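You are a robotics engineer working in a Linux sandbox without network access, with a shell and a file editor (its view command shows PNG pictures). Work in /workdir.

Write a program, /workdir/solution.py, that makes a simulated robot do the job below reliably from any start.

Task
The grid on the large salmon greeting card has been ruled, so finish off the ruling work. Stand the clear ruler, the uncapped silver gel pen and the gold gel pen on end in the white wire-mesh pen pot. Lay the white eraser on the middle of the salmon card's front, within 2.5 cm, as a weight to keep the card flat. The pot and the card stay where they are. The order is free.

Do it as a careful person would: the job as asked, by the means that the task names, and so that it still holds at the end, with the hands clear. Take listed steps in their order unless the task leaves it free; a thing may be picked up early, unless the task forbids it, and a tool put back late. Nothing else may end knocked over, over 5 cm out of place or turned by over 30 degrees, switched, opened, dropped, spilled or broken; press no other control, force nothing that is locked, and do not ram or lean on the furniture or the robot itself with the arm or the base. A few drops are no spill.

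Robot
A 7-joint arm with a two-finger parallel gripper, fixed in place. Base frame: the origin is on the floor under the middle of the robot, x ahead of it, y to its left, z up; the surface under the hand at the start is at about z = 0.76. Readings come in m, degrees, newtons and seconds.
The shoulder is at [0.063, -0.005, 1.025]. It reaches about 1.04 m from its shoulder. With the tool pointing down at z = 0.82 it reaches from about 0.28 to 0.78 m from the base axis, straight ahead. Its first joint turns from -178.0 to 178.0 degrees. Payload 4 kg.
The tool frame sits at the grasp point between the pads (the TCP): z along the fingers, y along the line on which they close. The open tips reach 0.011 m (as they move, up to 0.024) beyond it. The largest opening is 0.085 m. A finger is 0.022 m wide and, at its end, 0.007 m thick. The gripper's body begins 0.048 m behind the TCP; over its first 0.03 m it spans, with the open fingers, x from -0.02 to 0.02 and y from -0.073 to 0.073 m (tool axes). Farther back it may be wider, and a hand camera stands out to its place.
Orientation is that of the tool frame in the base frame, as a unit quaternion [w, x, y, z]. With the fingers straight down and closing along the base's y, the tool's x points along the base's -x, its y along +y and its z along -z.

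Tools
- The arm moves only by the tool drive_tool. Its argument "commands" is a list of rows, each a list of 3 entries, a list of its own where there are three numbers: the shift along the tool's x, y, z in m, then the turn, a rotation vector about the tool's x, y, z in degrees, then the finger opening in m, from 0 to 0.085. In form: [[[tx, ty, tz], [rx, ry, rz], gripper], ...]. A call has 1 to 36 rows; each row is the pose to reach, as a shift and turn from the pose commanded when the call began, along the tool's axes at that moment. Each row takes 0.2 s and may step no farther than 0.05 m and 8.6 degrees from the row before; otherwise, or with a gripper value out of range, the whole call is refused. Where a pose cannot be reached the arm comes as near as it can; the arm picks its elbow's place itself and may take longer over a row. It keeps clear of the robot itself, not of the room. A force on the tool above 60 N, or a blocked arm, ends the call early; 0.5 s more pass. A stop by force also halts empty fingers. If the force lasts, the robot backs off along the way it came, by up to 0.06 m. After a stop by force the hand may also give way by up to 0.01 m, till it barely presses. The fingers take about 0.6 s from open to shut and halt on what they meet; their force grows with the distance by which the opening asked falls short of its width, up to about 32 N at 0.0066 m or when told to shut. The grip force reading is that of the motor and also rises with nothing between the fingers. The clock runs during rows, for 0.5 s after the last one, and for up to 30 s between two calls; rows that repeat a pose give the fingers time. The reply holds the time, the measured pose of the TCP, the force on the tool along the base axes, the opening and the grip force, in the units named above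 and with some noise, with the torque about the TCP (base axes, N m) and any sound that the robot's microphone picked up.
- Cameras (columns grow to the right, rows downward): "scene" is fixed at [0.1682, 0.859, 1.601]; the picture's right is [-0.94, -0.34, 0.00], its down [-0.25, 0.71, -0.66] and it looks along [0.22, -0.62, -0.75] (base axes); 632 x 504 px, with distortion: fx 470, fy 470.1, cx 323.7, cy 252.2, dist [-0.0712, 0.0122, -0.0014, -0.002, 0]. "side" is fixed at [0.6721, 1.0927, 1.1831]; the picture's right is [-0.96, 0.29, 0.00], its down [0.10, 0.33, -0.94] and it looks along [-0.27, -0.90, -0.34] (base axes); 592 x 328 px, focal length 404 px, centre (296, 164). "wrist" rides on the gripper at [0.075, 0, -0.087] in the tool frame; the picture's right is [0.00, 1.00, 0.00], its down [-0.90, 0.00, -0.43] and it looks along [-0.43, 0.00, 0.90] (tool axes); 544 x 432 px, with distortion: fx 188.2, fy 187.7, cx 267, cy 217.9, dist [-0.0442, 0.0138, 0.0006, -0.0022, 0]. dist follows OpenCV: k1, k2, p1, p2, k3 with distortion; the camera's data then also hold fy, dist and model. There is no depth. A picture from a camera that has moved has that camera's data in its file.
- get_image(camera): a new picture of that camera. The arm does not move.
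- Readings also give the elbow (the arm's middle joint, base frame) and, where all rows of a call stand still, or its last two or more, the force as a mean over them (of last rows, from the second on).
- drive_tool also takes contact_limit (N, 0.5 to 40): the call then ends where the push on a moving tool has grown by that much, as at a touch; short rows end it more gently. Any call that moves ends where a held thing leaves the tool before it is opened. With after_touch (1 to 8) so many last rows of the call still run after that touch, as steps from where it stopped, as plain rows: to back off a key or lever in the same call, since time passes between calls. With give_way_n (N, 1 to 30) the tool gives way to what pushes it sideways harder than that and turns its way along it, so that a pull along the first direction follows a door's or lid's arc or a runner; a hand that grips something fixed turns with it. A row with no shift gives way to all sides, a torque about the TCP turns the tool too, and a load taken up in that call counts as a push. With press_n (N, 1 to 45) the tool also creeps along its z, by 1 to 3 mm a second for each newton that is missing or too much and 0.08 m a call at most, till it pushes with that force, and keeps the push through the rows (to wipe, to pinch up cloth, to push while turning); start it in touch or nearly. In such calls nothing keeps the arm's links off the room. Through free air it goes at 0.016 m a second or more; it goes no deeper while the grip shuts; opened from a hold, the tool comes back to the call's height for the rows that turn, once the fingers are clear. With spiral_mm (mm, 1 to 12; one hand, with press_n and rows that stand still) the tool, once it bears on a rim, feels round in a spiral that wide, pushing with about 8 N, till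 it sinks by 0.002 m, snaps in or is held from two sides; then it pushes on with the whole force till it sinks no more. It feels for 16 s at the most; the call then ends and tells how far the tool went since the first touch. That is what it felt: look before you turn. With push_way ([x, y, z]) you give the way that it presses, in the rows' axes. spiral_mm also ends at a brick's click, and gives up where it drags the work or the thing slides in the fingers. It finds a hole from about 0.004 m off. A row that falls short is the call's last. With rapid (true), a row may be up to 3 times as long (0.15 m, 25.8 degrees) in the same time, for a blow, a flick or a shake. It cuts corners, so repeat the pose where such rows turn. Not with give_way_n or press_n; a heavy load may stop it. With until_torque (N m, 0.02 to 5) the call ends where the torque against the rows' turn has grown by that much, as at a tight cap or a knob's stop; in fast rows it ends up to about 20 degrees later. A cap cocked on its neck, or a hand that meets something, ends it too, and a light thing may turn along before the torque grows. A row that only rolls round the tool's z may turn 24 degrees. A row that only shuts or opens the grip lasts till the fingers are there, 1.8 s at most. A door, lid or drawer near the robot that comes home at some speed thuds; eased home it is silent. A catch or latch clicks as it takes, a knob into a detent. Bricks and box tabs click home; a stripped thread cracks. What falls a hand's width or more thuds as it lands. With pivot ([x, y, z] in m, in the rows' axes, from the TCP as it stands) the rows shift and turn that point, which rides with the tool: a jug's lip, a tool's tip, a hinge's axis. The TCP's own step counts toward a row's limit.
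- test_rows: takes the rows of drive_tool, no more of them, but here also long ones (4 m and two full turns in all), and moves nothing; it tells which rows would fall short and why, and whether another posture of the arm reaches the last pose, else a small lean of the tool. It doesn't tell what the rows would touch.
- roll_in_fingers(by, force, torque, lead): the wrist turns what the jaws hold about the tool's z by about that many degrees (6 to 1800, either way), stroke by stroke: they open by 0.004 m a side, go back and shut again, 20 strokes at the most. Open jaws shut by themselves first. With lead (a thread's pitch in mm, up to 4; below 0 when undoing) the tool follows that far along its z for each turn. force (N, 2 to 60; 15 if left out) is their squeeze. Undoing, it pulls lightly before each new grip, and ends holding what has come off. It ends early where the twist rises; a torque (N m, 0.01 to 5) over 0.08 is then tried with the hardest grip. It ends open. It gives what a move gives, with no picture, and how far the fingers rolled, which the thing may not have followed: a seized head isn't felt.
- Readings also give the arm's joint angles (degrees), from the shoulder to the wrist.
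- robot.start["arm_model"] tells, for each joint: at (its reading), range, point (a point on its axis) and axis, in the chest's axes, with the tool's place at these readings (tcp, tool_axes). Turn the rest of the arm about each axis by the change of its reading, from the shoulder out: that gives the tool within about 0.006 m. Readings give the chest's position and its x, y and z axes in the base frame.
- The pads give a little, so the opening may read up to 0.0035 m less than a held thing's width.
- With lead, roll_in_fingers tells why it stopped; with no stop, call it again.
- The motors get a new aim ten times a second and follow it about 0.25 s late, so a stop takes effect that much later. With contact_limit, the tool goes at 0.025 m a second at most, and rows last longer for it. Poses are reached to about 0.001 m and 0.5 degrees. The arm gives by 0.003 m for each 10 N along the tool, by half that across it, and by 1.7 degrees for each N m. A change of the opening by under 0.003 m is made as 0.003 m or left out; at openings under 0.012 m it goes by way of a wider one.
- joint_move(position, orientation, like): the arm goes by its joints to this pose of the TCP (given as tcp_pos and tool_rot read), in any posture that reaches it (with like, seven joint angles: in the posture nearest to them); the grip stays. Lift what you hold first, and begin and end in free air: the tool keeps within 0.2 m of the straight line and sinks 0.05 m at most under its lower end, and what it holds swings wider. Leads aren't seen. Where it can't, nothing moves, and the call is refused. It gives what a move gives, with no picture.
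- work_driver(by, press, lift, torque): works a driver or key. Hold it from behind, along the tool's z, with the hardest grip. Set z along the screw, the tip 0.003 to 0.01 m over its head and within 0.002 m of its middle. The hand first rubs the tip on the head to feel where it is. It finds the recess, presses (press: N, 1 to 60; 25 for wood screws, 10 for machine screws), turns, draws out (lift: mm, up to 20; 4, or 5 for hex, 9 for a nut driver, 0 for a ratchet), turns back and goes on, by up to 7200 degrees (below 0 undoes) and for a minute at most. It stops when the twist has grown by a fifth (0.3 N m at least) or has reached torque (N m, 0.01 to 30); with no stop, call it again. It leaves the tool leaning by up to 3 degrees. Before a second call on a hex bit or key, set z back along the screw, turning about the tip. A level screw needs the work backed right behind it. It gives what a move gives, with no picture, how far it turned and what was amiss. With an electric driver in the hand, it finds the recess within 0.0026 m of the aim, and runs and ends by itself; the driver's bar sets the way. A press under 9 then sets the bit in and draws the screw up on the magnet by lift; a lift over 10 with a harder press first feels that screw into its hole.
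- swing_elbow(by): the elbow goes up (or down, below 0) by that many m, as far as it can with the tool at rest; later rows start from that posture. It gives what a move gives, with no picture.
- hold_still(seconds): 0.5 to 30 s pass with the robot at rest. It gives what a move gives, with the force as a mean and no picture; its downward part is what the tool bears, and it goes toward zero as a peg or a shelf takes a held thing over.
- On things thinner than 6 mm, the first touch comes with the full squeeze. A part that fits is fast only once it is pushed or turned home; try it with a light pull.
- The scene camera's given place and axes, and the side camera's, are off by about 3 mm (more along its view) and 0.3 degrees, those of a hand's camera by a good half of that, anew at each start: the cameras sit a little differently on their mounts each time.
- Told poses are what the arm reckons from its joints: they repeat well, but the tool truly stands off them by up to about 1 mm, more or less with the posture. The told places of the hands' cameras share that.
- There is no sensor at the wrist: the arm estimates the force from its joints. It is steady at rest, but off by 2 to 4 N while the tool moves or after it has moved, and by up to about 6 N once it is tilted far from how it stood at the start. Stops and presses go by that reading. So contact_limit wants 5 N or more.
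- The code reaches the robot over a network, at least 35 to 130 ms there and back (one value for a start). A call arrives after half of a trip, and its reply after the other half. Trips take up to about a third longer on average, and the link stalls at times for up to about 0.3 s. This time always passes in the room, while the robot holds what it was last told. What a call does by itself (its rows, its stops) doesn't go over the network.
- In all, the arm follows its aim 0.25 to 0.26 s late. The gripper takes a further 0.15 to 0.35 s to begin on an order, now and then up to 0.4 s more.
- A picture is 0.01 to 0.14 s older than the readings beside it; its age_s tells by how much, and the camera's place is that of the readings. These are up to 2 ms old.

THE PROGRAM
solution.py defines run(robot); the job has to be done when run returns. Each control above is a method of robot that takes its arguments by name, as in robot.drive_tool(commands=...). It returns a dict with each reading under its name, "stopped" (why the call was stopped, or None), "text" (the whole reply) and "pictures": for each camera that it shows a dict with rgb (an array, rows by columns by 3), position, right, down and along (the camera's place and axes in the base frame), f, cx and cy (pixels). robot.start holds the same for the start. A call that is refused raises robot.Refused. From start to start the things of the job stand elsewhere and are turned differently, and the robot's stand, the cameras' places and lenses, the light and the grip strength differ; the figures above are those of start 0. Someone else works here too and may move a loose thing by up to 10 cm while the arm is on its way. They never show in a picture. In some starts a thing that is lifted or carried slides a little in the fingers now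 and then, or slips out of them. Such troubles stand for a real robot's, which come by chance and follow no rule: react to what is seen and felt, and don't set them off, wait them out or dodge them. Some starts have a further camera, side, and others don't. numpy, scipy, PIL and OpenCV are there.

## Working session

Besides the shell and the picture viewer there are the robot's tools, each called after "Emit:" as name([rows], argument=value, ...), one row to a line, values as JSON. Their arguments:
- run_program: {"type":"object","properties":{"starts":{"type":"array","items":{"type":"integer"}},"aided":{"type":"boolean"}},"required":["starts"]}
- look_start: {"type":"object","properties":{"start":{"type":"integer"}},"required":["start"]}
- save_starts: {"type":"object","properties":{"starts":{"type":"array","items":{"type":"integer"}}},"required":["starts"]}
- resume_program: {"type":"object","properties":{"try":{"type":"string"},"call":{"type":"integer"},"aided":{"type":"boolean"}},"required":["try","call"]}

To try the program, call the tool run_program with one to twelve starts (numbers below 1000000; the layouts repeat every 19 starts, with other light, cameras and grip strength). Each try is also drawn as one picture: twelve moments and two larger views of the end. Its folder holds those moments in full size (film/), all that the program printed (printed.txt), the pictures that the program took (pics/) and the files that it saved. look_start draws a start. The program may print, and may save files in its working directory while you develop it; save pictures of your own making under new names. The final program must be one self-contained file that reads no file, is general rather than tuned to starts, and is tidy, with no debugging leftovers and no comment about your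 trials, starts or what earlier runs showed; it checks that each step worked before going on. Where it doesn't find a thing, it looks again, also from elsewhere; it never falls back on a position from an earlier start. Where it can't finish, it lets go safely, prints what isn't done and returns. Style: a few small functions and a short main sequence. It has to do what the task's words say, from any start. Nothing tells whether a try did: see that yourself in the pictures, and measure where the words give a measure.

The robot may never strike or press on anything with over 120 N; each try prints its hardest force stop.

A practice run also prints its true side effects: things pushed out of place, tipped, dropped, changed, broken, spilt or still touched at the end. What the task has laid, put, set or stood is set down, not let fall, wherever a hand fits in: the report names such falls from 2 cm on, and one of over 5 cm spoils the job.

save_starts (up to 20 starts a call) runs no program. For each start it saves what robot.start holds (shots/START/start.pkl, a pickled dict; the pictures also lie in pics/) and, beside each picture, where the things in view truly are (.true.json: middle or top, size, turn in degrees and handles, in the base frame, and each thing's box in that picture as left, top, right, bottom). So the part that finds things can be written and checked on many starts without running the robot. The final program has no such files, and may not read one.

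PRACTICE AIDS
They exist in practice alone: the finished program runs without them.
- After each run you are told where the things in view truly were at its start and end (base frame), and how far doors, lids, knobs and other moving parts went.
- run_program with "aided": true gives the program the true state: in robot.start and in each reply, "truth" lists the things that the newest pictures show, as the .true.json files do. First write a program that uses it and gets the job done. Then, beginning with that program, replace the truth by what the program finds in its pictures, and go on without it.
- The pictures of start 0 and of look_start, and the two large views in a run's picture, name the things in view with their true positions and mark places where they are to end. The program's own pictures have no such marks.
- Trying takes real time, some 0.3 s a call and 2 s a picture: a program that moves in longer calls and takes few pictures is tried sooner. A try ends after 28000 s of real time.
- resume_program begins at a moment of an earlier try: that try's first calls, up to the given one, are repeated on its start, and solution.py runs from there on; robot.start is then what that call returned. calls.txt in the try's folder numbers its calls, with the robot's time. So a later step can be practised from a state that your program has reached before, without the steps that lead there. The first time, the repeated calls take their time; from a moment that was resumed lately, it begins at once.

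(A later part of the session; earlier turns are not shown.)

View /workdir/v/m_scene_0.png

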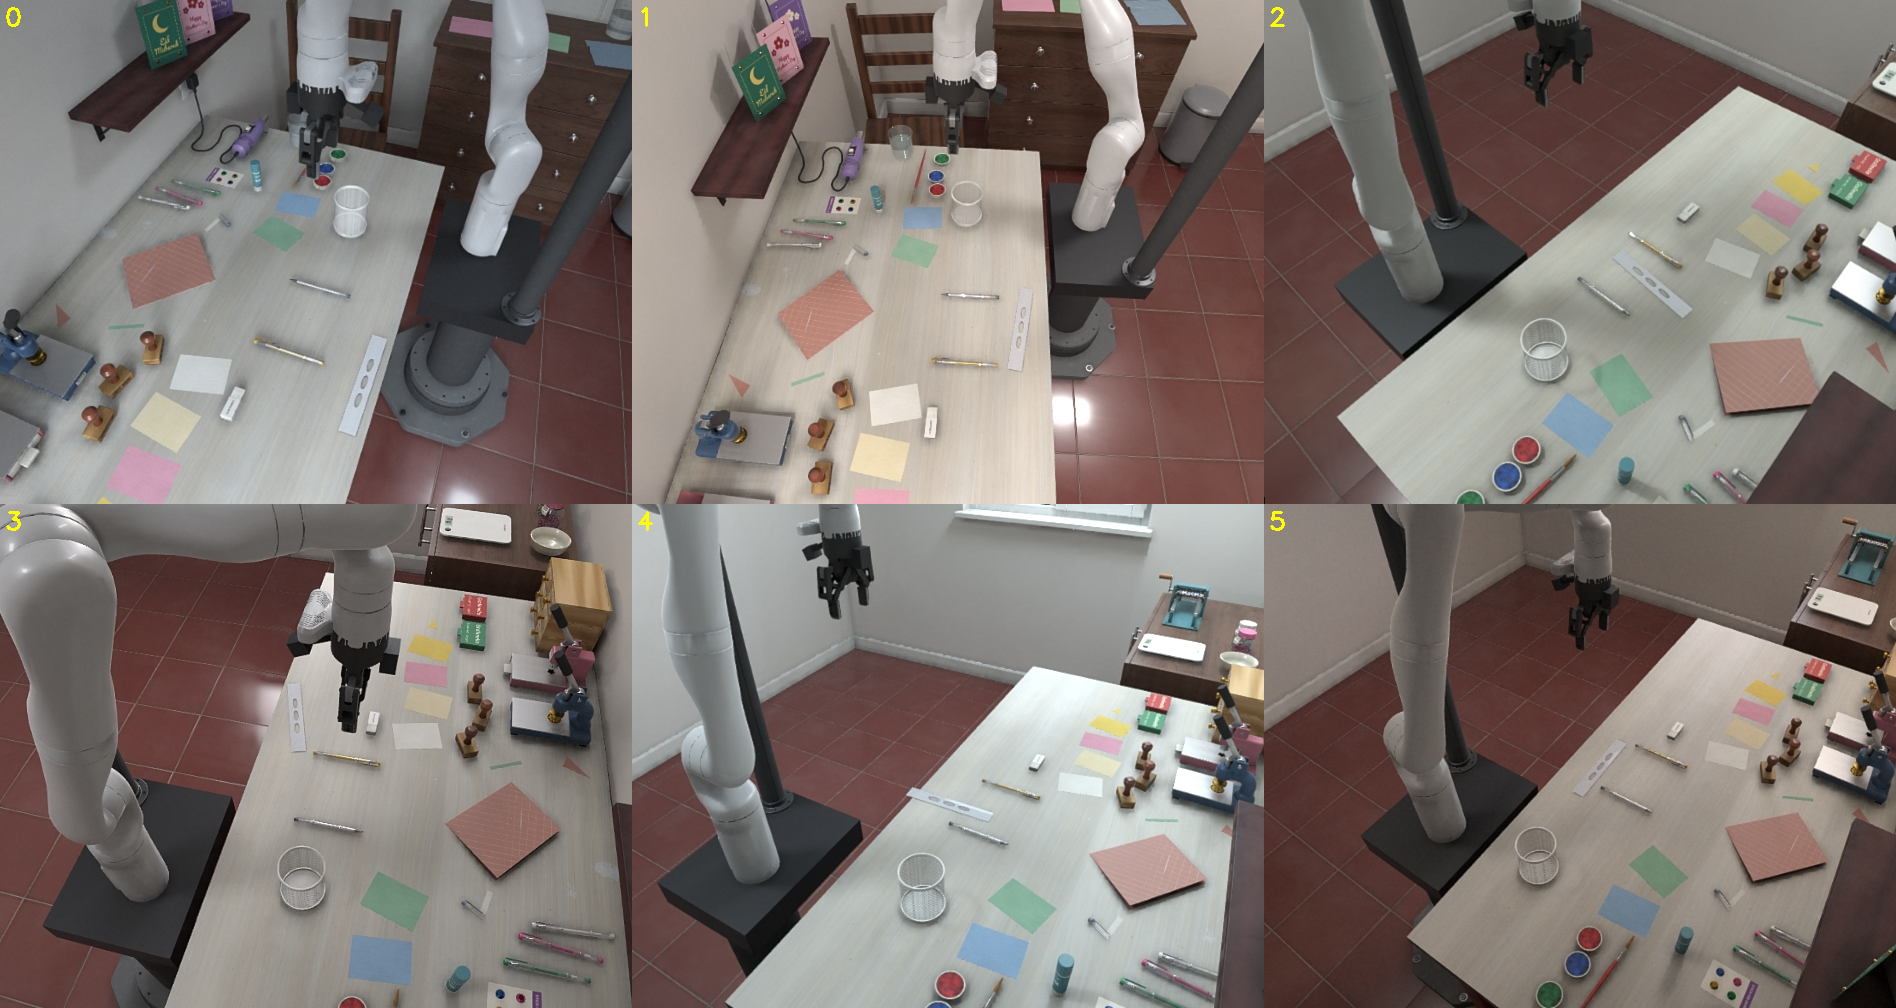

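View /workdir/v/m_scene_6.png

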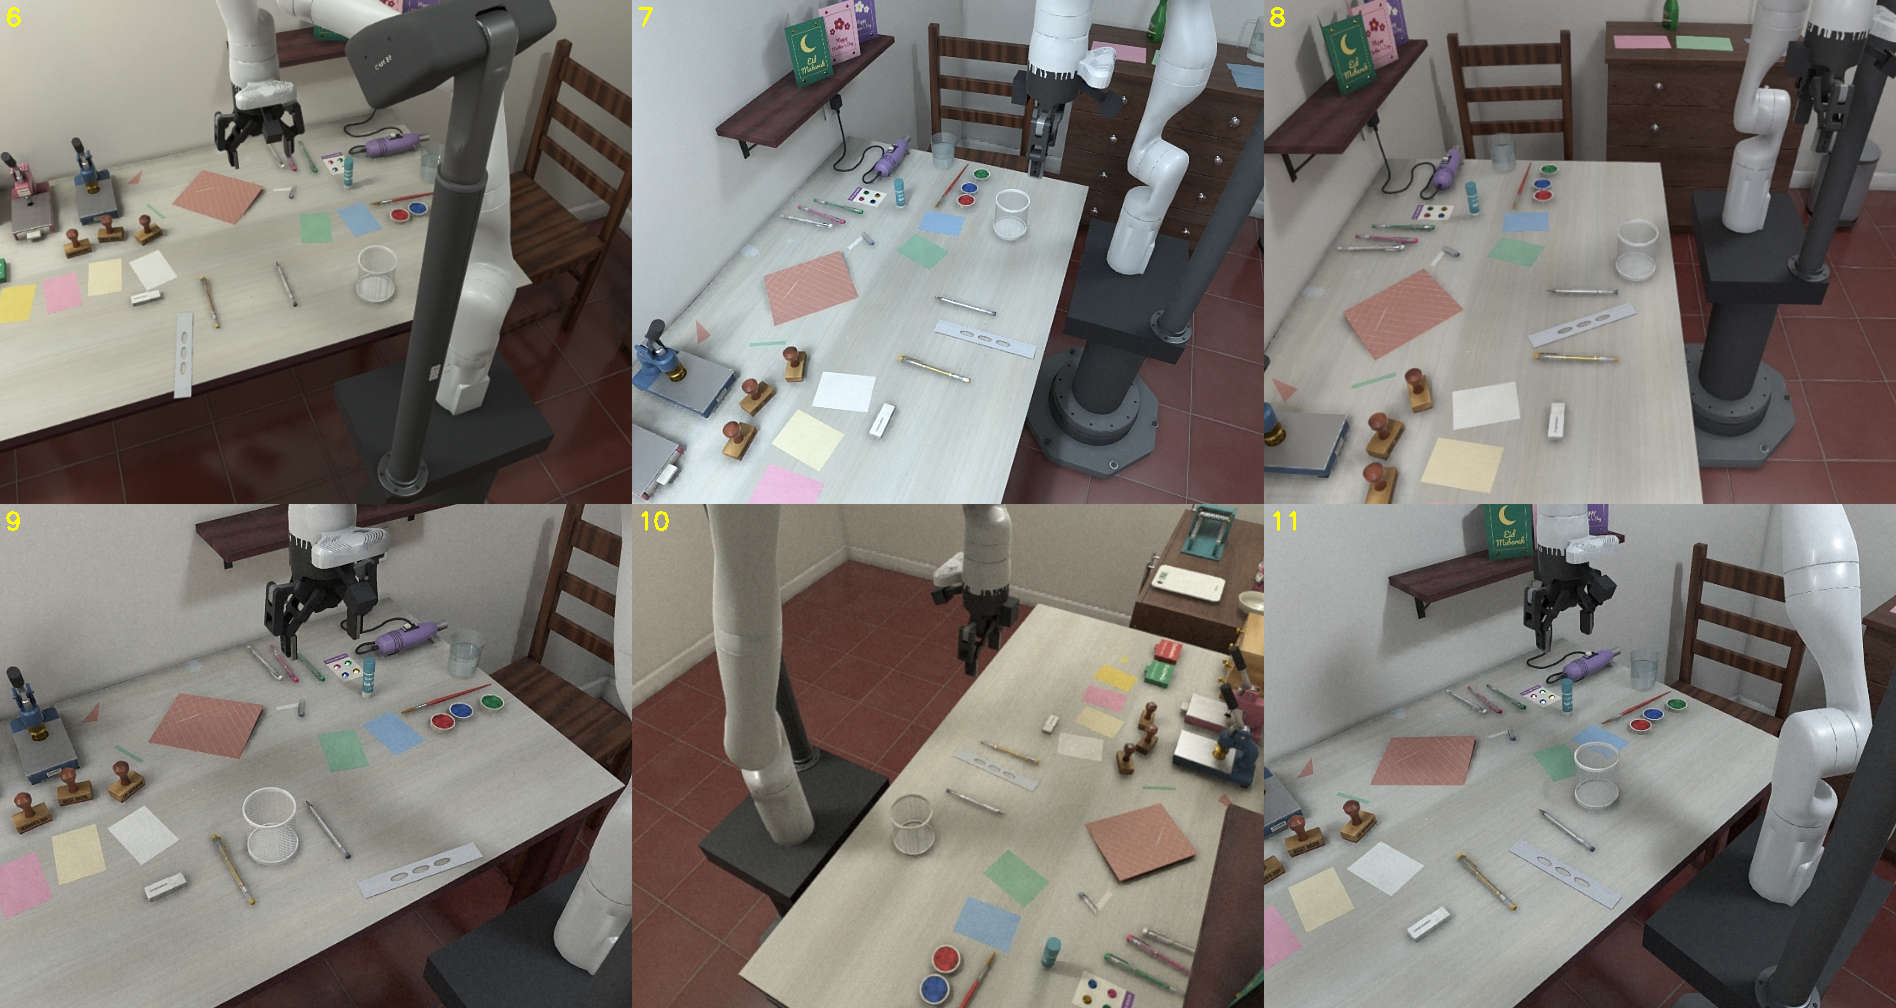

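View /workdir/v/m_scene_12.png

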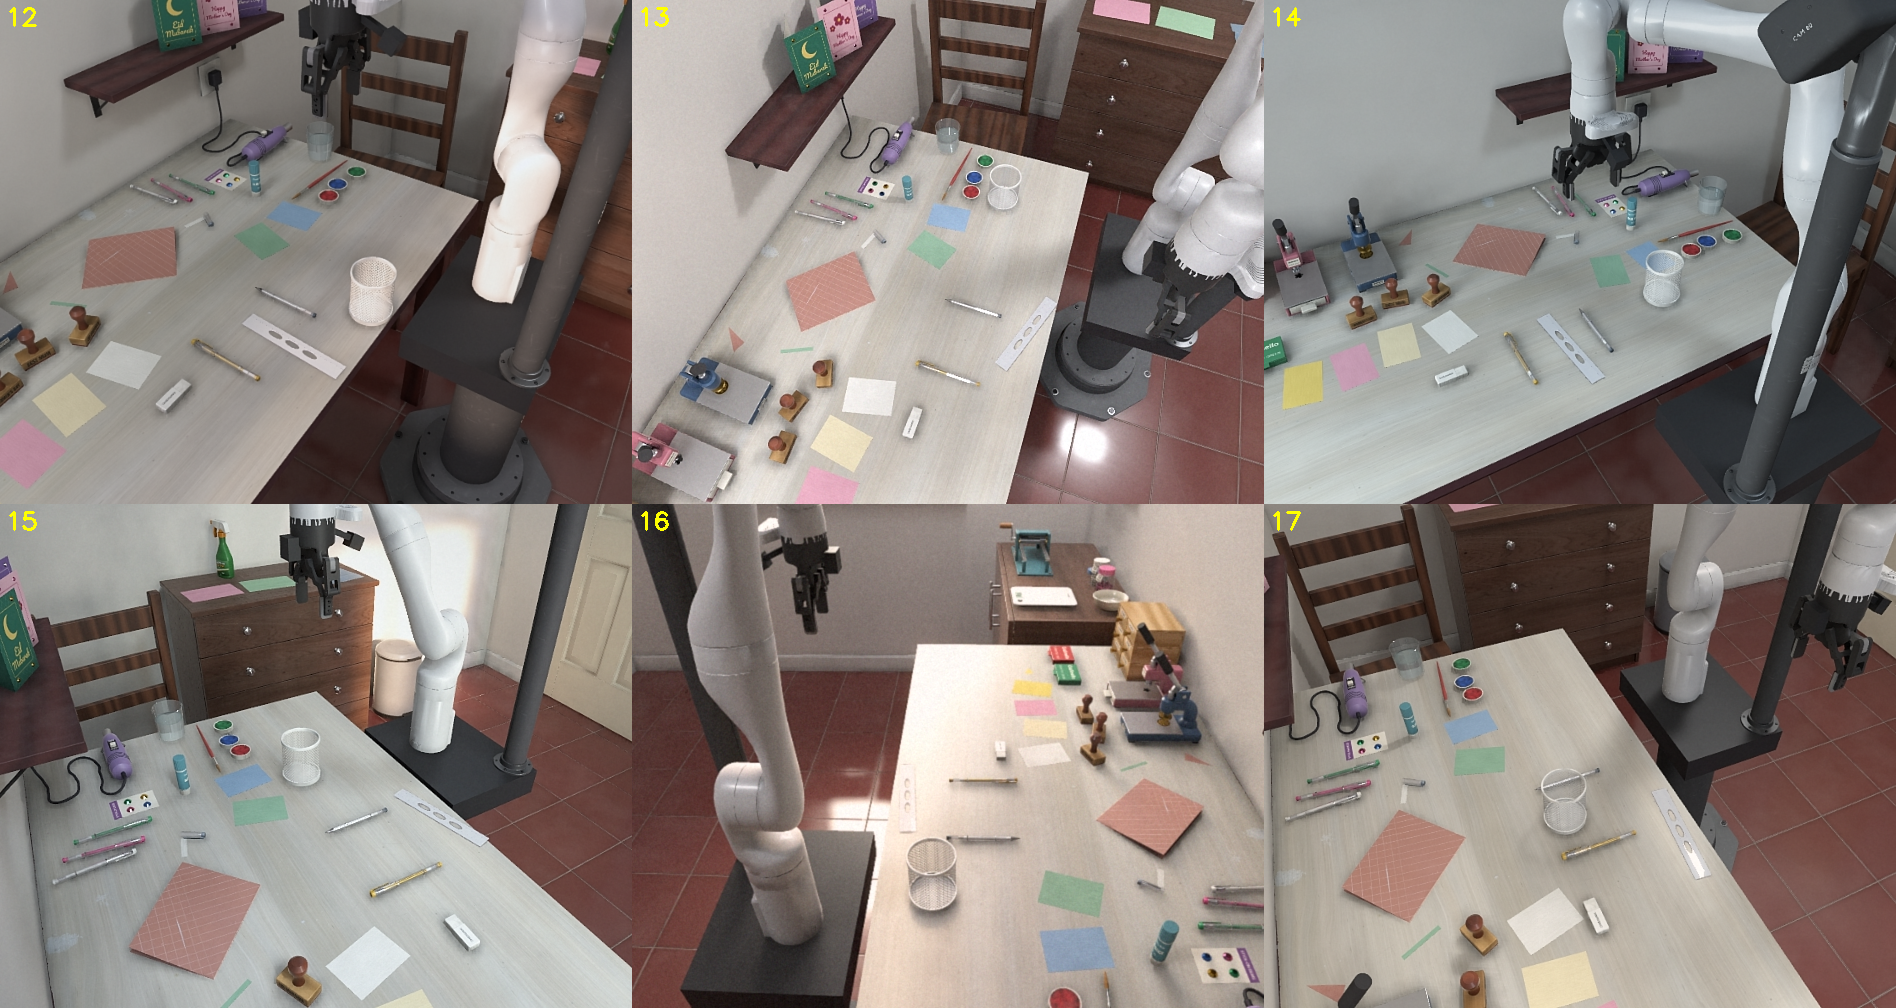

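View /workdir/v/m_wrist_6.png

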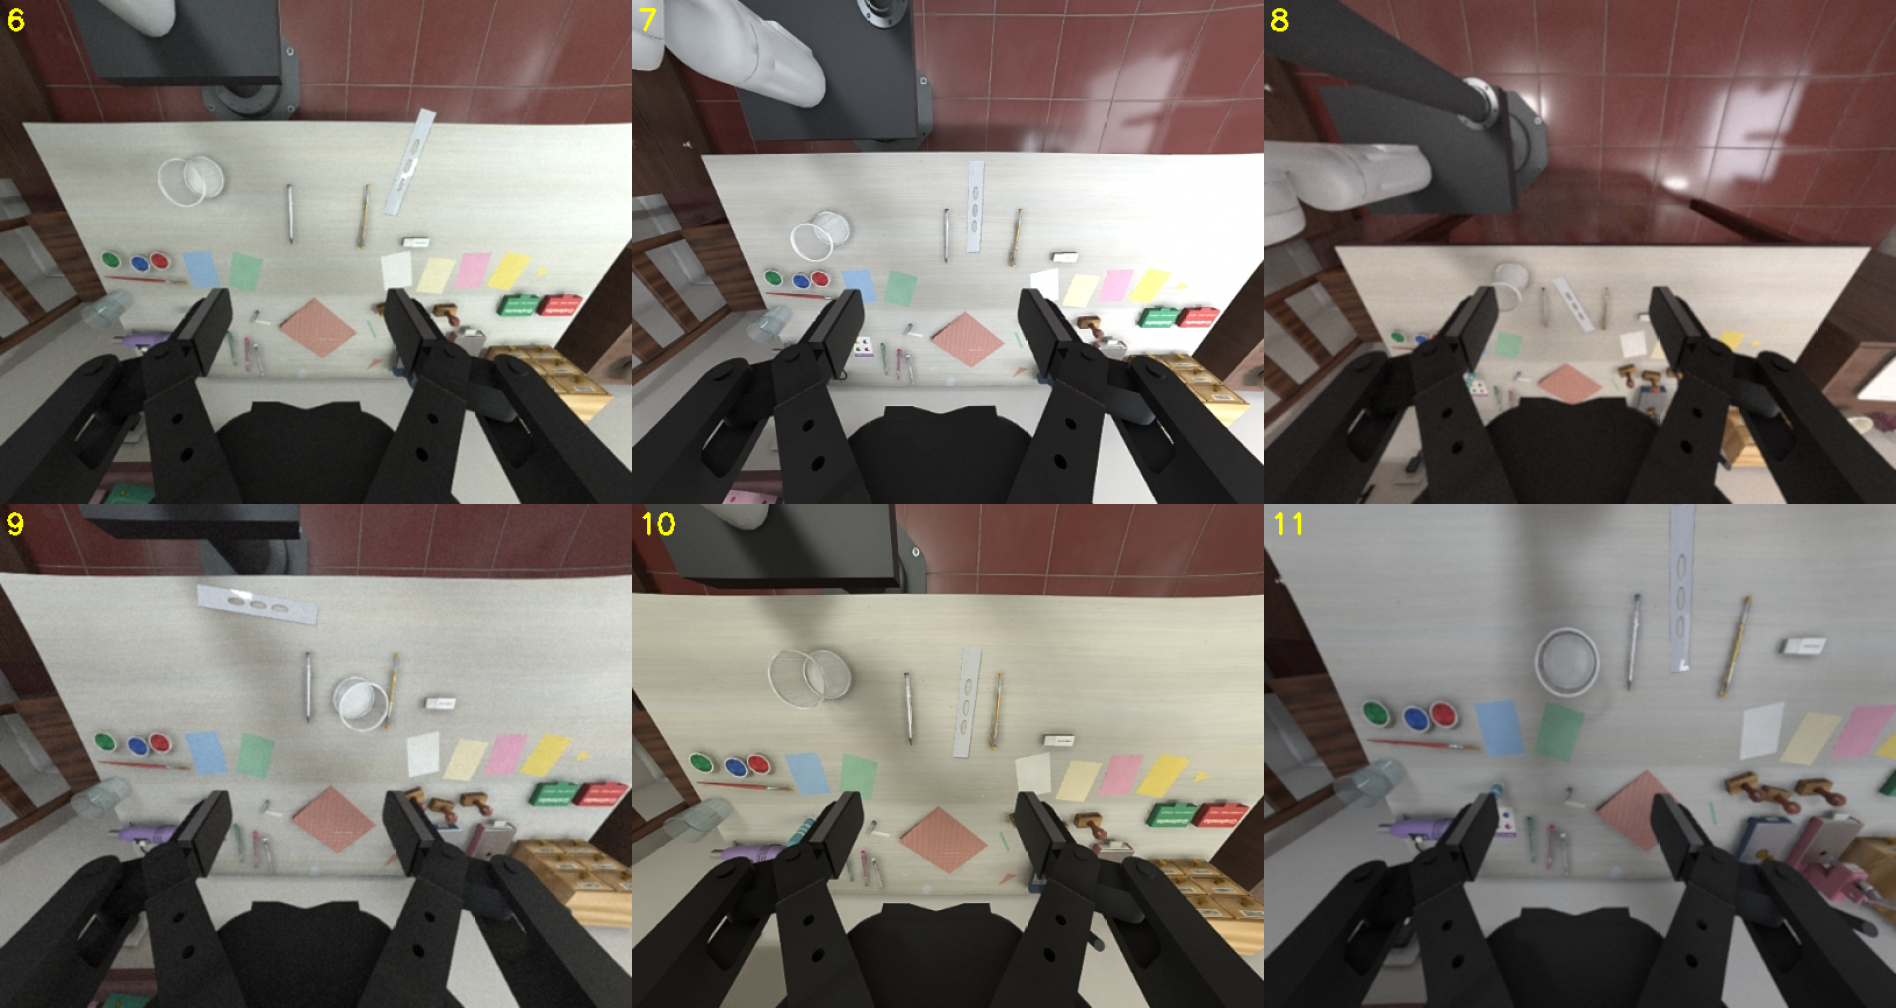

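```bash
cd /workdir; cat > crop.py <<'E'
import pickle,cv2,numpy as np
def P(s,c): return pickle.load(open(f'shots/{s}/start.pkl','rb'))['pictures'][c]['rgb'][:,:,::-1]
def z(im,x,y,w,h,W=400,H=400): return cv2.resize(im[y:y+h,x:x+w],(W,H),interpolation=cv2.INTER_CUBIC)
ims=[z(P(0,'scene'),240,30,160,160),z(P(7,'scene'),350,30,160,160),z(P(9,'scene'),240,0,170,170),z(P(15,'scene'),240,0,140,140),
z(P(9,'scene'),190,260,170,170),z(P(9,'scene'),340,280,160,160),z(P(11,'wrist'),220,0,200,200),z(P(15,'scene'),110,340,160,160)]
cv2.imwrite('v/a.png',np.vstack([np.hstack(ims[:4]),np.hstack(ims[4:])]))
E
python3 crop.py
```

```text
(no output)
```

View /workdir/v/a.png

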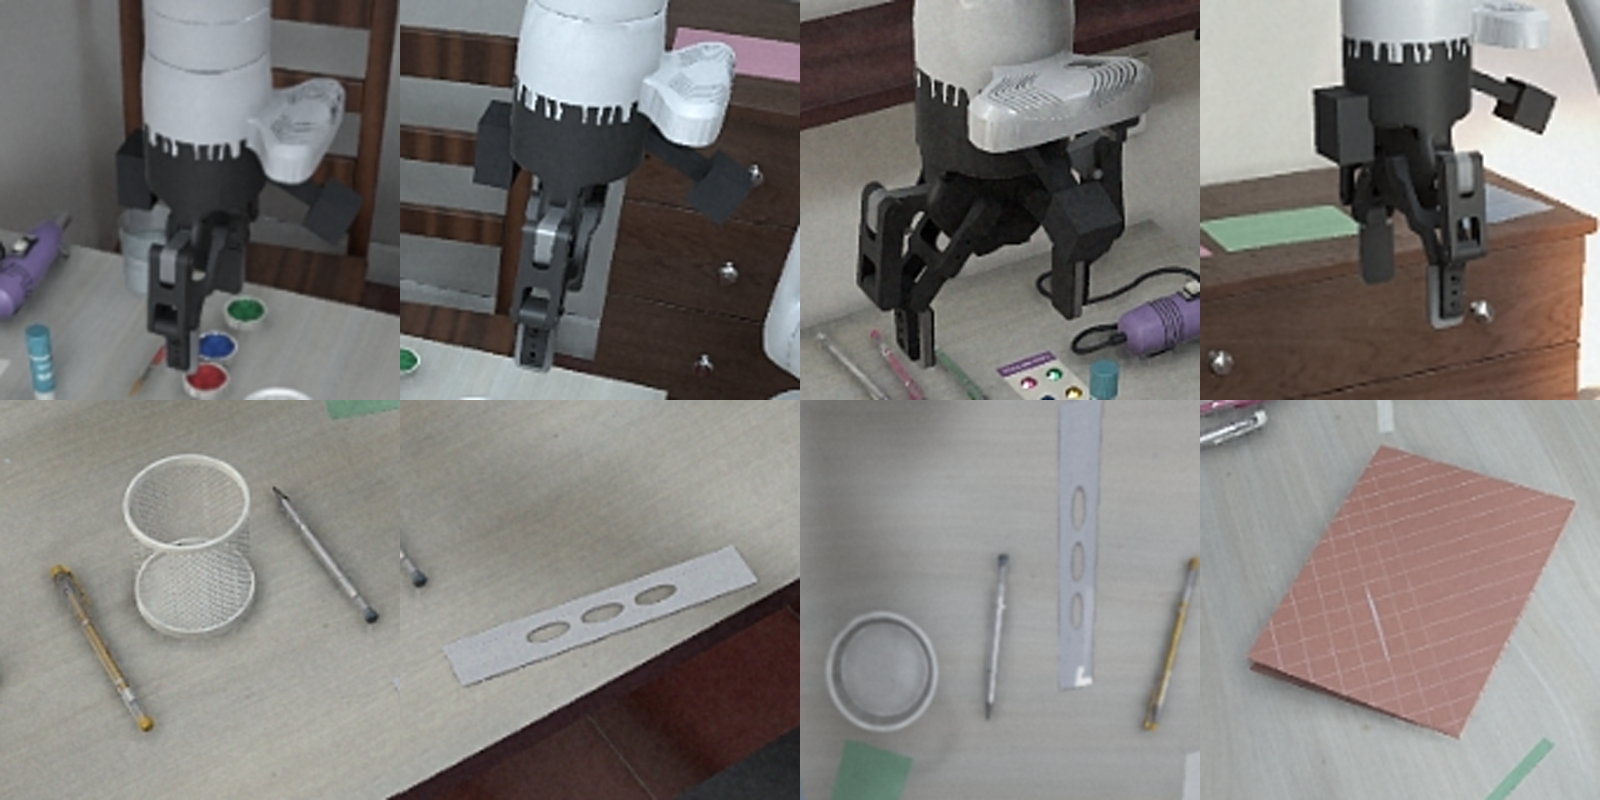

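```bash
cd /workdir; cat > kin.py <<'E'
import numpy as np,pickle
from scipy.spatial.transform import Rotation as Rot
class Arm:
    def __init__(s,start):
        m=start['arm_model']; s.at=np.array(m['at']); s.rng=np.array(m['range']); s.pt=np.array(m['point'])+start['chest position']; s.ax=np.array(m['axis'])
        s.ax/=np.linalg.norm(s.ax,axis=1)[:,None]
        s.tcp=np.array(m['tcp'])+start['chest position']; s.R=np.array(m['tool_axes']).T
    def fk(s,q):
        R=np.eye(3); t=np.zeros(3); P=[];A=[]
        for i in range(7):
            P.append(R@s.pt[i]+t); A.append(R@s.ax[i])
            Ri=Rot.from_rotvec(s.ax[i]*np.radians(q[i]-s.at[i])).as_matrix()
            t=t+R@(s.pt[i]-Ri@s.pt[i]); R=R@Ri
        return R@s.tcp+t,R@s.R,np.array(P),np.array(A)
    def ik(s,p,R,q,it=60):
        q=np.array(q,float)
        for _ in range(it):
            pp,RR,P,A=s.fk(q)
            e=np.r_[p-pp,0.3*Rot.from_matrix(R@RR.T).as_rotvec()]
            J=np.vstack([np.cross(A,pp-P).T,0.3*A.T])
            Ji=J.T@np.linalg.inv(J@J.T+1e-4*np.eye(6))
            mid=s.rng.mean(1); half=(s.rng[:,1]-s.rng[:,0])/2
            g=-((q-mid)/half)**7*0.3
            g[2]+=-np.radians(q[2])*0.05
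            dq=Ji@e+(np.eye(7)-Ji@J)@g
            dq*=min(1,0.3/np.abs(dq).max())
            q=np.clip(q+np.degrees(dq),s.rng[:,0],s.rng[:,1])
        return q,np.linalg.norm(e)
def tool(heading,pitch):
    return Rot.from_euler('ZY',[heading,180-pitch],degrees=True).as_matrix()
if __name__=='__main__':
    np.set_printoptions(suppress=True,precision=0,linewidth=150)
    st=pickle.load(open('shots/0/start.pkl','rb')); a=Arm(st)
    print(tool(0,0).round(2),tool(0,90).round(2))
    for pot in [(0.374,0.073),(0.232,0.209),(0.444,0.323),(0.452,-0.06),(0.29,0.05)]:
        print(pot)
        for h in [-150,-120,-90,-60,-30,0,30,60,90,120]:
            out=''
            q=a.at
            for f in np.linspace(0,1,6): q,e=a.ik(np.r_[pot,1.05],tool(h*f,0),q,15)
            for f in np.linspace(0,1,6): q,e=a.ik(np.r_[pot,1.05],tool(h,90*f),q,15)
            q1,e1=a.ik(np.r_[pot,1.03],tool(h,90),q)
            q2,e2=a.ik(np.r_[pot,0.89],tool(h,90),q1)
            print('  ',h,q1,'%.3f'%e1,q2,'%.3f'%e2, (a.fk(q2)[2][3]*100))
E
python3 kin.py
```

```text
[[-1.  0.  0.]
 [ 0.  1.  0.]
 [-0.  0. -1.]] [[ 0.  0.  1.]
 [ 0.  1.  0.]
 [-1.  0.  0.]]
(0.374, 0.073)
   -150 [ 43.  75.  58.  58.   9. 117.  63.] 0.181 [ 31.  79.  24.  57.   4. 117.  27.] 0.122 [ 42.  21. 110.]
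   -120 [ 63.  70.  58.  78.  17. 115.  63.] 0.000 [ 54.  78.  37.  74.  13. 112.  42.] 0.000 [ 31.  33. 111.]
   -90 [74. 56. 40. 98. 34. 98. 44.] 0.000 [67. 70. 27. 93. 29. 93. 31.] 0.000 [ 22.  36. 116.]
   -60 [ 81.  45.  22. 121.  53.  87.  22.] 0.000 [ 76.  66.  15. 116.  50.  79.   8.] 0.000 [ 16.  37. 120.]
   -30 [ 83.  41.   7. 145.  73.  83.  -6.] 0.017 [ 84.  72.   6. 140.  74.  74. -29.] 0.000 [ 11.  40. 115.]
   0 [-35. -98. -72. 145.  32. -33.  73.] 0.365 [ -44. -118. -139.  145.  -31.  -34.   65.] 0.189 [-22.  24.  82.]
   30 [-110.  105.  -96.  145.  153.   36.  118.] 0.319 [-125.  126.  -44.  145.  168.   22.  157.] 0.167 [-14. -28.  78.]
   60 [ -84.  124. -125.  142.   72.   48.  175.] 0.079 [-113.  126.  -88.  140.   74.   50.  175.] 0.253 [ -9. -31.  78.]
   90 [ -49.  126. -159.  118.   54.   87.  175.] 0.123 [ -67.  126. -139.  121.   62.   88.  175.] 0.223 [ 18. -32.  78.]
   120 [ -27.  126. -169.   94.   43.  110.  175.] 0.175 [ -31.  126. -167.   97.   52.  116.  175.] 0.227 [ 34. -19.  78.]
(0.232, 0.209)
   -150 [ 14.  71. -54.  77.  -7. 117. -55.] 0.077 [ 28.  75. -22.  74.  -4. 117. -24.] 0.025 [ 42.  18. 114.]
   -120 [ 75.  63.  38.  74.   6. 117.  38.] 0.139 [ 62.  73.  12.  73.   2. 117.  13.] 0.052 [ 26.  35. 115.]
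   -90 [100.  66.  55.  86.  15. 116.  56.] 0.000 [ 88.  74.  30.  82.  10. 111.  33.] 0.000 [  8.  40. 114.]
   -60 [111.  54.  37. 101.  29. 102.  40.] 0.000 [103.  69.  23.  97.  24.  95.  26.] 0.000 [ -2.  39. 117.]
   -30 [117.  44.  18. 121.  44.  93.  20.] 0.000 [112.  65.   9. 116.  42.  84.   6.] 0.000 [ -7.  36. 120.]
   0 [122.  41.  -2. 144.  57.  89.  -4.] 0.000 [120.  70.  -4. 137.  61.  79. -26.] 0.000 [-13.  35. 117.]
   30 [ 18. -85. -82. 145.  76.   3.  22.] 0.263 [  14. -110. -133.  145.   51.   -3.   -8.] 0.139 [-32. -11.  88.]
   60 [ 125. -113.  -29.  145.   49.   71.  120.] 0.269 [ 131. -115. -152.  145.  -66.   80.   98.] 0.139 [ 32. -28.  84.]
   90 [ 148. -126.    3.  145.   62.   78.  163.] 0.064 [ 166.  -79. -154.  145.  -59.   94.   49.] 0.000 [ 47.  -8. 110.]
   120 [ 174. -126.   -6.  129.   51.   98.  175.] 0.042 [ 175. -126.  -40.  131.   43.  117.  175.] 0.208 [40. -2. 77.]
(0.444, 0.323)
   -150 [  93.  121.  -89.    2.  -97.  117. -175.] 0.771 [ 105.  125. -103.    2.  -89.  117. -175.] 0.855 [-2. 34. 79.]
   -120 [ 55.  88. 106.   2. -12. 117.  93.] 0.353 [ 46.  89. 101.   2. -62. 117.  30.] 0.355 [ 36.  29. 103.]
   -90 [ 64.  88.  56.   9.  34. 117.  90.] 0.233 [ 64.  98.  54.   9.  18. 117.  71.] 0.215 [25. 37. 96.]
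   -60 [ 87.  69.  44.  63.  38. 102.  64.] 0.000 [ 83.  82.  36.  58.  34. 102.  52.] 0.000 [ 11.  41. 108.]
   -30 [90. 51. 21. 98. 68. 85. 36.] 0.000 [88. 69. 18. 94. 65. 82. 24.] 0.000 [  8.  39. 118.]
   0 [ 86.  42.  12. 129. 102.  80.   8.] 0.000 [ 89.  66.  15. 124. 100.  78. -12.] 0.000 [  7.  39. 119.]
   30 [ 66.  43.  15. 145. 155.  99. -15.] 0.068 [ 90.  87.  40. 145. 140.  95. -62.] 0.006 [  7.  42. 104.]
   60 [ -30.  105. -102.  145.  165.   56.  114.] 0.000 [-43. 126. -83. 138. 175.  39. 134.] 0.026 [ 30. -24.  78.]
   90 [ -32.  120. -124.  118.   79.   45.  175.] 0.135 [ -41.  126. -107.  116.   78.   42.  175.] 0.216 [ 31. -24.  78.]
   120 [  -3.  123. -160.   86.   63.   92.  175.] 0.246 [  -8.  126. -153.   87.   67.   91.  175.] 0.280 [40. -6. 78.]
(0.452, -0.06)
   -150 [ 28.  80.  66.  48.  14. 117.  76.] 0.122 [ 21.  88.  44.  42.  11. 117.  52.] 0.122 [ 45.  15. 104.]
   -120 [ 45.  67.  49.  77.  29. 104.  60.] 0.000 [ 39.  78.  37.  72.  25. 103.  46.] 0.000 [ 39.  25. 111.]
   -90 [ 51.  51.  28. 104.  52.  89.  35.] 0.000 [ 46.  68.  21. 100.  48.  84.  23.] 0.000 [ 33.  28. 118.]
   -60 [ 52.  42.  15. 132.  78.  82.   9.] 0.000 [ 51.  67.  13. 127.  76.  75. -10.] 0.000 [ 31.  30. 119.]
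   -30 [ 48.  44.  16. 145. 116.  91. -28.] 0.138 [ 56.  87.  20. 145. 110.  84. -61.] 0.061 [ 30.  35. 105.]
   0 [ -37.   89.  102.  145.  158.  117. -130.] 0.599 [  33.  126.   60.  145.  114.  117. -130.] 0.131 [35. 18. 77.]
   30 [-106.   95.  -92.  142.  139.    8.  132.] 0.000 [-111.  110.  -67.  136.  150.   -1.  150.] 0.000 [ -9. -37.  89.]
   60 [ -71.  126. -151.  115.   63.   78.  175.] 0.146 [ -90.  126. -126.  117.   67.   73.  175.] 0.231 [  4. -34.  78.]
   90 [ -48.  125. -167.   87.   51.  107.  175.] 0.218 [ -53.  126. -162.   89.   59.  110.  175.] 0.260 [ 25. -28.  78.]
   120 [ -32.  112. -165.   50.   37.  117.  175.] 0.306 [ -23.  114. -134.    2.   26.  117.  175.] 0.608 [ 41. -17.  86.]
(0.29, 0.05)
   -150 [ 47.  62.  45.  88.   8. 117.  44.] 0.056 [ 32.  71.  17.  83.   4. 116.  18.] 0.000 [ 40.  21. 116.]
   -120 [ 68.  60.  48.  97.  17. 109.  48.] 0.000 [ 56.  70.  26.  93.  13. 103.  28.] 0.000 [ 29.  32. 116.]
   -90 [ 80.  50.  33. 112.  30.  97.  33.] 0.000 [ 71.  67.  20. 107.  26.  89.  19.] 0.000 [ 19.  36. 119.]
   -60 [ 89.  42.  17. 130.  43.  89.  15.] 0.000 [ 84.  66.  10. 125.  41.  76.  -0.] 0.000 [ 11.  38. 120.]
   -30 [ 98.  42.  -3. 145.  50.  83. -11.] 0.054 [ 97.  75.  -3. 144.  57.  69. -34.] 0.000 [  1.  40. 113.]
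   0 [ 13. -80. -85. 145.  25.  26.  70.] 0.272 [  -1. -106. -145.  145.  -46.   12.   79.] 0.160 [-34.  -1.  91.]
   30 [ 103. -101.  -63.  145.   23.   87.  107.] 0.186 [ 105. -107. -137.  145.  -50.   91.   89.] 0.092 [ 18. -38.  90.]
   60 [ 143. -122.  -49.  145.   40.  111.  143.] 0.008 [ 137.  -81. -141.  140.  -49.  104.   51.] 0.000 [ 37. -27. 109.]
   90 [ 158. -126.  -38.  125.   42.  117.  165.] 0.014 [ 172. -126.  -75.  110.   19.  117.  148.] 0.269 [39. -3. 77.]
   120 [ 168. -126.  -26.  107.   34.  117.  175.] 0.032 [ 175. -126.  -46.  102.   25.  117.  171.] 0.222 [40. -2. 77.]
```

```bash
cd /workdir; cat > lib0.py <<'E'
import numpy as np, cv2, pickle, time
from scipy.spatial.transform import Rotation as Rot
np.set_printoptions(suppress=True,precision=4,linewidth=170)
def tool(heading,pitch=0):
    return Rot.from_euler('ZY',[heading,180-pitch],degrees=True).as_matrix()
class Hand:
    def __init__(s,robot):
        s.robot=robot; s.take(robot.start); s.grip=0.085; s.n=0; s.truth={}; s.tr(robot.start)
    def tr(s,r):
        t=r.get('truth')
        if t:
            if isinstance(t,dict): t=t.get('things',t)
            for x in t: s.truth[x['name']]=x
    def take(s,r):
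        s.r=r; s.p=np.array(r['tcp_pos']); w,x,y,z=r['tool_rot']; s.R=Rot.from_quat([x,y,z,w]).as_matrix()
    def log(s,tag):
        r=s.r; print(tag,'t',r['t'],'p',s.p,'F',r['ft_force'],'T',r['torque'],'w',r['gripper_width'],'g',r['grasp_force'],'q',r['joint angles'],r['stopped'],list(r.get('pictures',{})))
    def go(s,p=None,R=None,grip=None,step=0.03,turn=7,hold=0,tag='go',**kw):
        p=s.p if p is None else np.array(p,float); R=s.R if R is None else R
        if grip is not None: s.grip=grip
        d=s.R.T@(p-s.p); rv=Rot.from_matrix(s.R.T@R).as_rotvec(degrees=True)
        n=int(max(1,np.ceil(np.linalg.norm(d)/step),np.ceil(np.linalg.norm(rv)/turn))); n=min(n,36-hold)
        rows=[[(d*k/n).tolist(),(rv*k/n).tolist(),s.grip] for k in range(1,n+1)]
        rows+=[rows[-1]]*hold
        s.take(s.robot.drive_tool(commands=rows,**kw)); s.tr(s.r); s.log(tag); return s.r
    def rows(s,rows,tag='rows',**kw):
        s.take(s.robot.drive_tool(commands=rows,**kw)); s.grip=rows[-1][2]; s.tr(s.r); s.log(tag); return s.r
    def pic(s,cam,tag=''):
        r=s.robot.get_image(camera=cam); s.tr(r); s.n+=1
        pickle.dump(dict(pic=r['pictures'][cam],p=s.p,R=s.R,truth=dict(s.truth),w=s.r['gripper_width']),open(f'p{s.n:02d}_{cam}_{tag}.pkl','wb'))
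        return r
E
cat > e1.py <<'E'
def run(robot):
    h=Hand(robot)
    print(robot.start.keys()); print(h.truth.keys())
    ru=h.truth['clear ruler']; pot=np.array(h.truth['pen pot']['centre'])
    c=np.array(ru['centre']); hd=ru['yaw']
    hd=(hd+135)%180-135
    u=np.array([np.cos(np.radians(hd)),np.sin(np.radians(hd)),0])
    g=c-0.06*u
    h.go([g[0],g[1],0.90],tool(hd),grip=0.085); r=h.pic('wrist','hover'); print(r['text']); print(r.keys())
    h.go([g[0],g[1],0.80],tool(hd),grip=0.046,hold=3); h.pic('wrist','low')
    h.go([g[0],g[1],0.77],tool(hd),step=0.003,contact_limit=6,tag='touch'); print(h.r['text'])
    h.rows([[[0,0,0],[0,0,0],0.046]]*3)
    h.rows([[[0,0,0],[0,0,0],0.0]]*5,tag='close'); print(h.r['text'])
    h.pic('wrist','closed')
    h.go(h.p+[0,0,0.03],step=0.006,tag='lift'); h.pic('wrist','lift')
    az=np.degrees(np.arctan2(pot[1],pot[0])); H=az-88
    v=np.array([np.cos(np.radians(H)),np.sin(np.radians(H)),0])
    q=pot-0.15*v
    h.go([h.p[0],h.p[1],0.92]); 
    h.go([q[0],q[1],0.98],tool(H,30)); h.pic('wrist','p30')
    h.go([q[0],q[1],1.05],tool(H,90)); h.pic('wrist','p90'); h.pic('scene')
    q=pot-0.021*v
    h.go([q[0],q[1],1.05],tool(H,90)); h.pic('wrist','above'); h.pic('scene')
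    h.go([q[0],q[1],0.945],tool(H,90),step=0.015); h.pic('wrist','in'); h.pic('scene');h.pic('side')
    h.go([q[0],q[1],0.92],tool(H,90),step=0.002,contact_limit=5,tag='seat'); h.pic('wrist','seat'); h.pic('side')
    h.go(grip=0.06,hold=5,tag='open'); h.pic('wrist','open'); h.pic('side')
    h.go(h.p-0.08*v); h.pic('wrist','back'); h.pic('side'); h.pic('scene')
E
cat lib0.py e1.py > solution.py
```

```text
(no output)
```

Emit:
run_program(starts=[0], aided=true)

```text
start 0: the program ran to its end; ended at 31 s after 33 calls; force stops 0; side effects: none; picture: runs/002_start0/film.png
truly, at the start (base frame, m): clear ruler middle [0.223, 0.459, 0.761], turned -91.0 degrees; pen pot middle [0.374, 0.073, 0.809], turned 32.0 degrees; silver gel pen middle [0.38, 0.28, 0.764], turned -90.0 degrees; gold gel pen middle [0.38, 0.45, 0.765], turned -90.0 degrees; eraser middle [0.438, 0.584, 0.766], turned -90.0 degrees; card front top [0.721, 0.35, 0.767], turned -90.0 degrees; green note card middle [0.53, 0.155, 0.76], turned -107.0 degrees; gold pen cap middle [0.433, 0.449, 0.766], turned -90.0 degrees; blue note card middle [0.522, 0.045, 0.76], turned -85.0 degrees; glue stick cap middle [0.645, 0.025, 0.835], turned -90.0 degrees
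truly, at the end (base frame, m): clear ruler middle [0.234, 0.545, 0.761], turned -92.0 degrees; pen pot middle [0.374, 0.073, 0.809], turned 32.0 degrees; silver gel pen middle [0.38, 0.28, 0.764], turned -90.0 degrees; gold gel pen middle [0.38, 0.45, 0.765], turned -90.0 degrees; eraser middle [0.438, 0.584, 0.766], turned -90.0 degrees; card front top [0.721, 0.35, 0.767], turned -90.0 degrees; green note card middle [0.53, 0.155, 0.76], turned -107.0 degrees; blue note card middle [0.522, 0.045, 0.76], turned -85.0 degrees; red paint pan middle [0.49, -0.05, 0.766], turned -90.0 degrees; gold pen cap middle [0.433, 0.449, 0.766], turned -90.0 degrees; glue stick cap middle [0.645, 0.025, 0.835], turned -90.0 degrees; blue paint pan middle [0.498, -0.103, 0.766], turned -90.0 degrees; glue stick middle [0.645, 0.025, 0.801], turned -90.0 degrees; grey pen cap middle [0.671, 0.166, 0.765], turned 60.0 degrees; art brush middle [0.55, -0.11, 0.765], turned 86.0 degrees; white card offcut middle [0.695, 0.185, 0.76], turned -15.0 degrees
06, 0.0]
gripper_width: 0.0462
grasp_force: 0.0
joint angles: [72.5, 48.0, 0.4, 84.6, -0.7, 47.3, 17.2]
elbow: [0.1589, 0.2969, 1.3061]
joints allow a turn about the tool's z of: [230.0, -200.0]
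chest position: [-0.0001, 0.0001, 1.0249]
chest axes: [[1.0, 0.0, 0.0], [0.0, 1.0, 0.0], [0.0, 0.0, 1.0]]
stopped in row 9: the force on the tool changed by as much as was asked; the commanded pose now lies on the row's line, as far along as the tool got
rows t 8.8 p [0.2238 0.5195 0.7836] F [-0.2, 0.0, 0.5] T [-0.24, 0.04, 0.02] w 0.0462 g 0.1 q [72.5, 48.1, 0.4, 84.6, -0.7, 47.3, 17.3] None []
close t 11.0 p [0.2243 0.5201 0.7858] F [0.9, 1.4, 3.3] T [-0.37, 0.1, -0.14] w 0.0 g 23.5 q [72.5, 47.8, 0.4, 84.6, -0.6, 47.4, 17.4] None []
t: 11.0
tcp_pos: [0.2243, 0.5201, 0.7858]
tool_rot: [-0.002, 0.712, 0.702, 0.001]
ft_force: [0.9, 1.4, 3.3]
mean force: [0.74, 0.87, 2.53]
torque: [-0.37, 0.1, -0.14]
gripper_width: 0.0
grasp_force: 23.5
joint angles: [72.5, 47.8, 0.4, 84.6, -0.6, 47.4, 17.4]
elbow: [0.159, 0.2961, 1.3072]
joints allow a turn about the tool's z of: [230.0, -200.0]
chest position: [-0.0001, -0.0, 1.0249]
chest axes: [[1.0, 0.0, 0.0], [0.0, 1.0, 0.0001], [0.0, -0.0001, 1.0]]
lift t 12.8 p [0.2235 0.5189 0.8131] F [0.6, -0.1, -0.4] T [-0.04, 0.04, -0.1] w 0.0 g 23.2 q [72.3, 45.3, 0.2, 83.7, -0.4, 50.8, 17.2] None []
go t 14.3 p [0.2239 0.5194 0.9205] F [1.4, -0.2, -0.3] T [-0.2, 0.21, -0.04] w 0.0 g 23.2 q [71.9, 37.6, -0.6, 76.5, 0.1, 65.8, 16.8] None []
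go t 17.0 p [0.3394 0.2185 0.9802] F [2.3, 0.9, -0.4] T [-0.38, 0.43, -0.01] w 0.0 g 23.0 q [59.3, 24.0, 4.3, 96.7, 20.3, 80.7, 40.7] None []
go t 19.5 p [0.3406 0.2204 1.0501] F [2.3, 1.8, -0.7] T [-0.38, 0.06, -0.43] w 0.0 g 23.3 q [81.1, 55.7, 24.2, 81.6, 38.2, 115.8, 42.6] None []
go t 21.2 p [0.3698 0.0921 1.0502] F [1.2, 1.7, -0.1] T [-0.36, 0.11, -0.33] w 0.0 g 23.2 q [81.1, 49.8, 35.2, 104.5, 40.7, 95.1, 40.2] None []
go t 23.5 p [0.369  0.0944 0.944 ] F [1.3, 1.2, -0.9] T [-0.58, -0.06, -0.34] w 0.0 g 22.8 q [79.0, 63.3, 31.3, 102.8, 34.2, 87.7, 32.3] None []
seat t 26.9 p [0.3691 0.0937 0.9201] F [1.8, 0.9, -1.2] T [-0.7, -0.09, -0.24] w 0.0 g 23.5 q [78.4, 66.2, 30.2, 101.9, 33.1, 86.4, 30.8] None []
open t 29.4 p [0.3691 0.0937 0.9202] F [1.4, 1.4, -1.3] T [-0.72, -0.09, -0.34] w 0.0605 g 0.1 q [78.6, 66.1, 30.1, 102.3, 33.4, 86.1, 30.5] None []
go t 30.8 p [0.3513 0.1716 0.9209] F [1.7, 1.6, -1.3] T [-0.54, -0.26, -0.41] w 0.0605 g 0.2 q [81.8, 68.1, 28.3, 89.4, 29.7, 98.1, 34.8] None []
```

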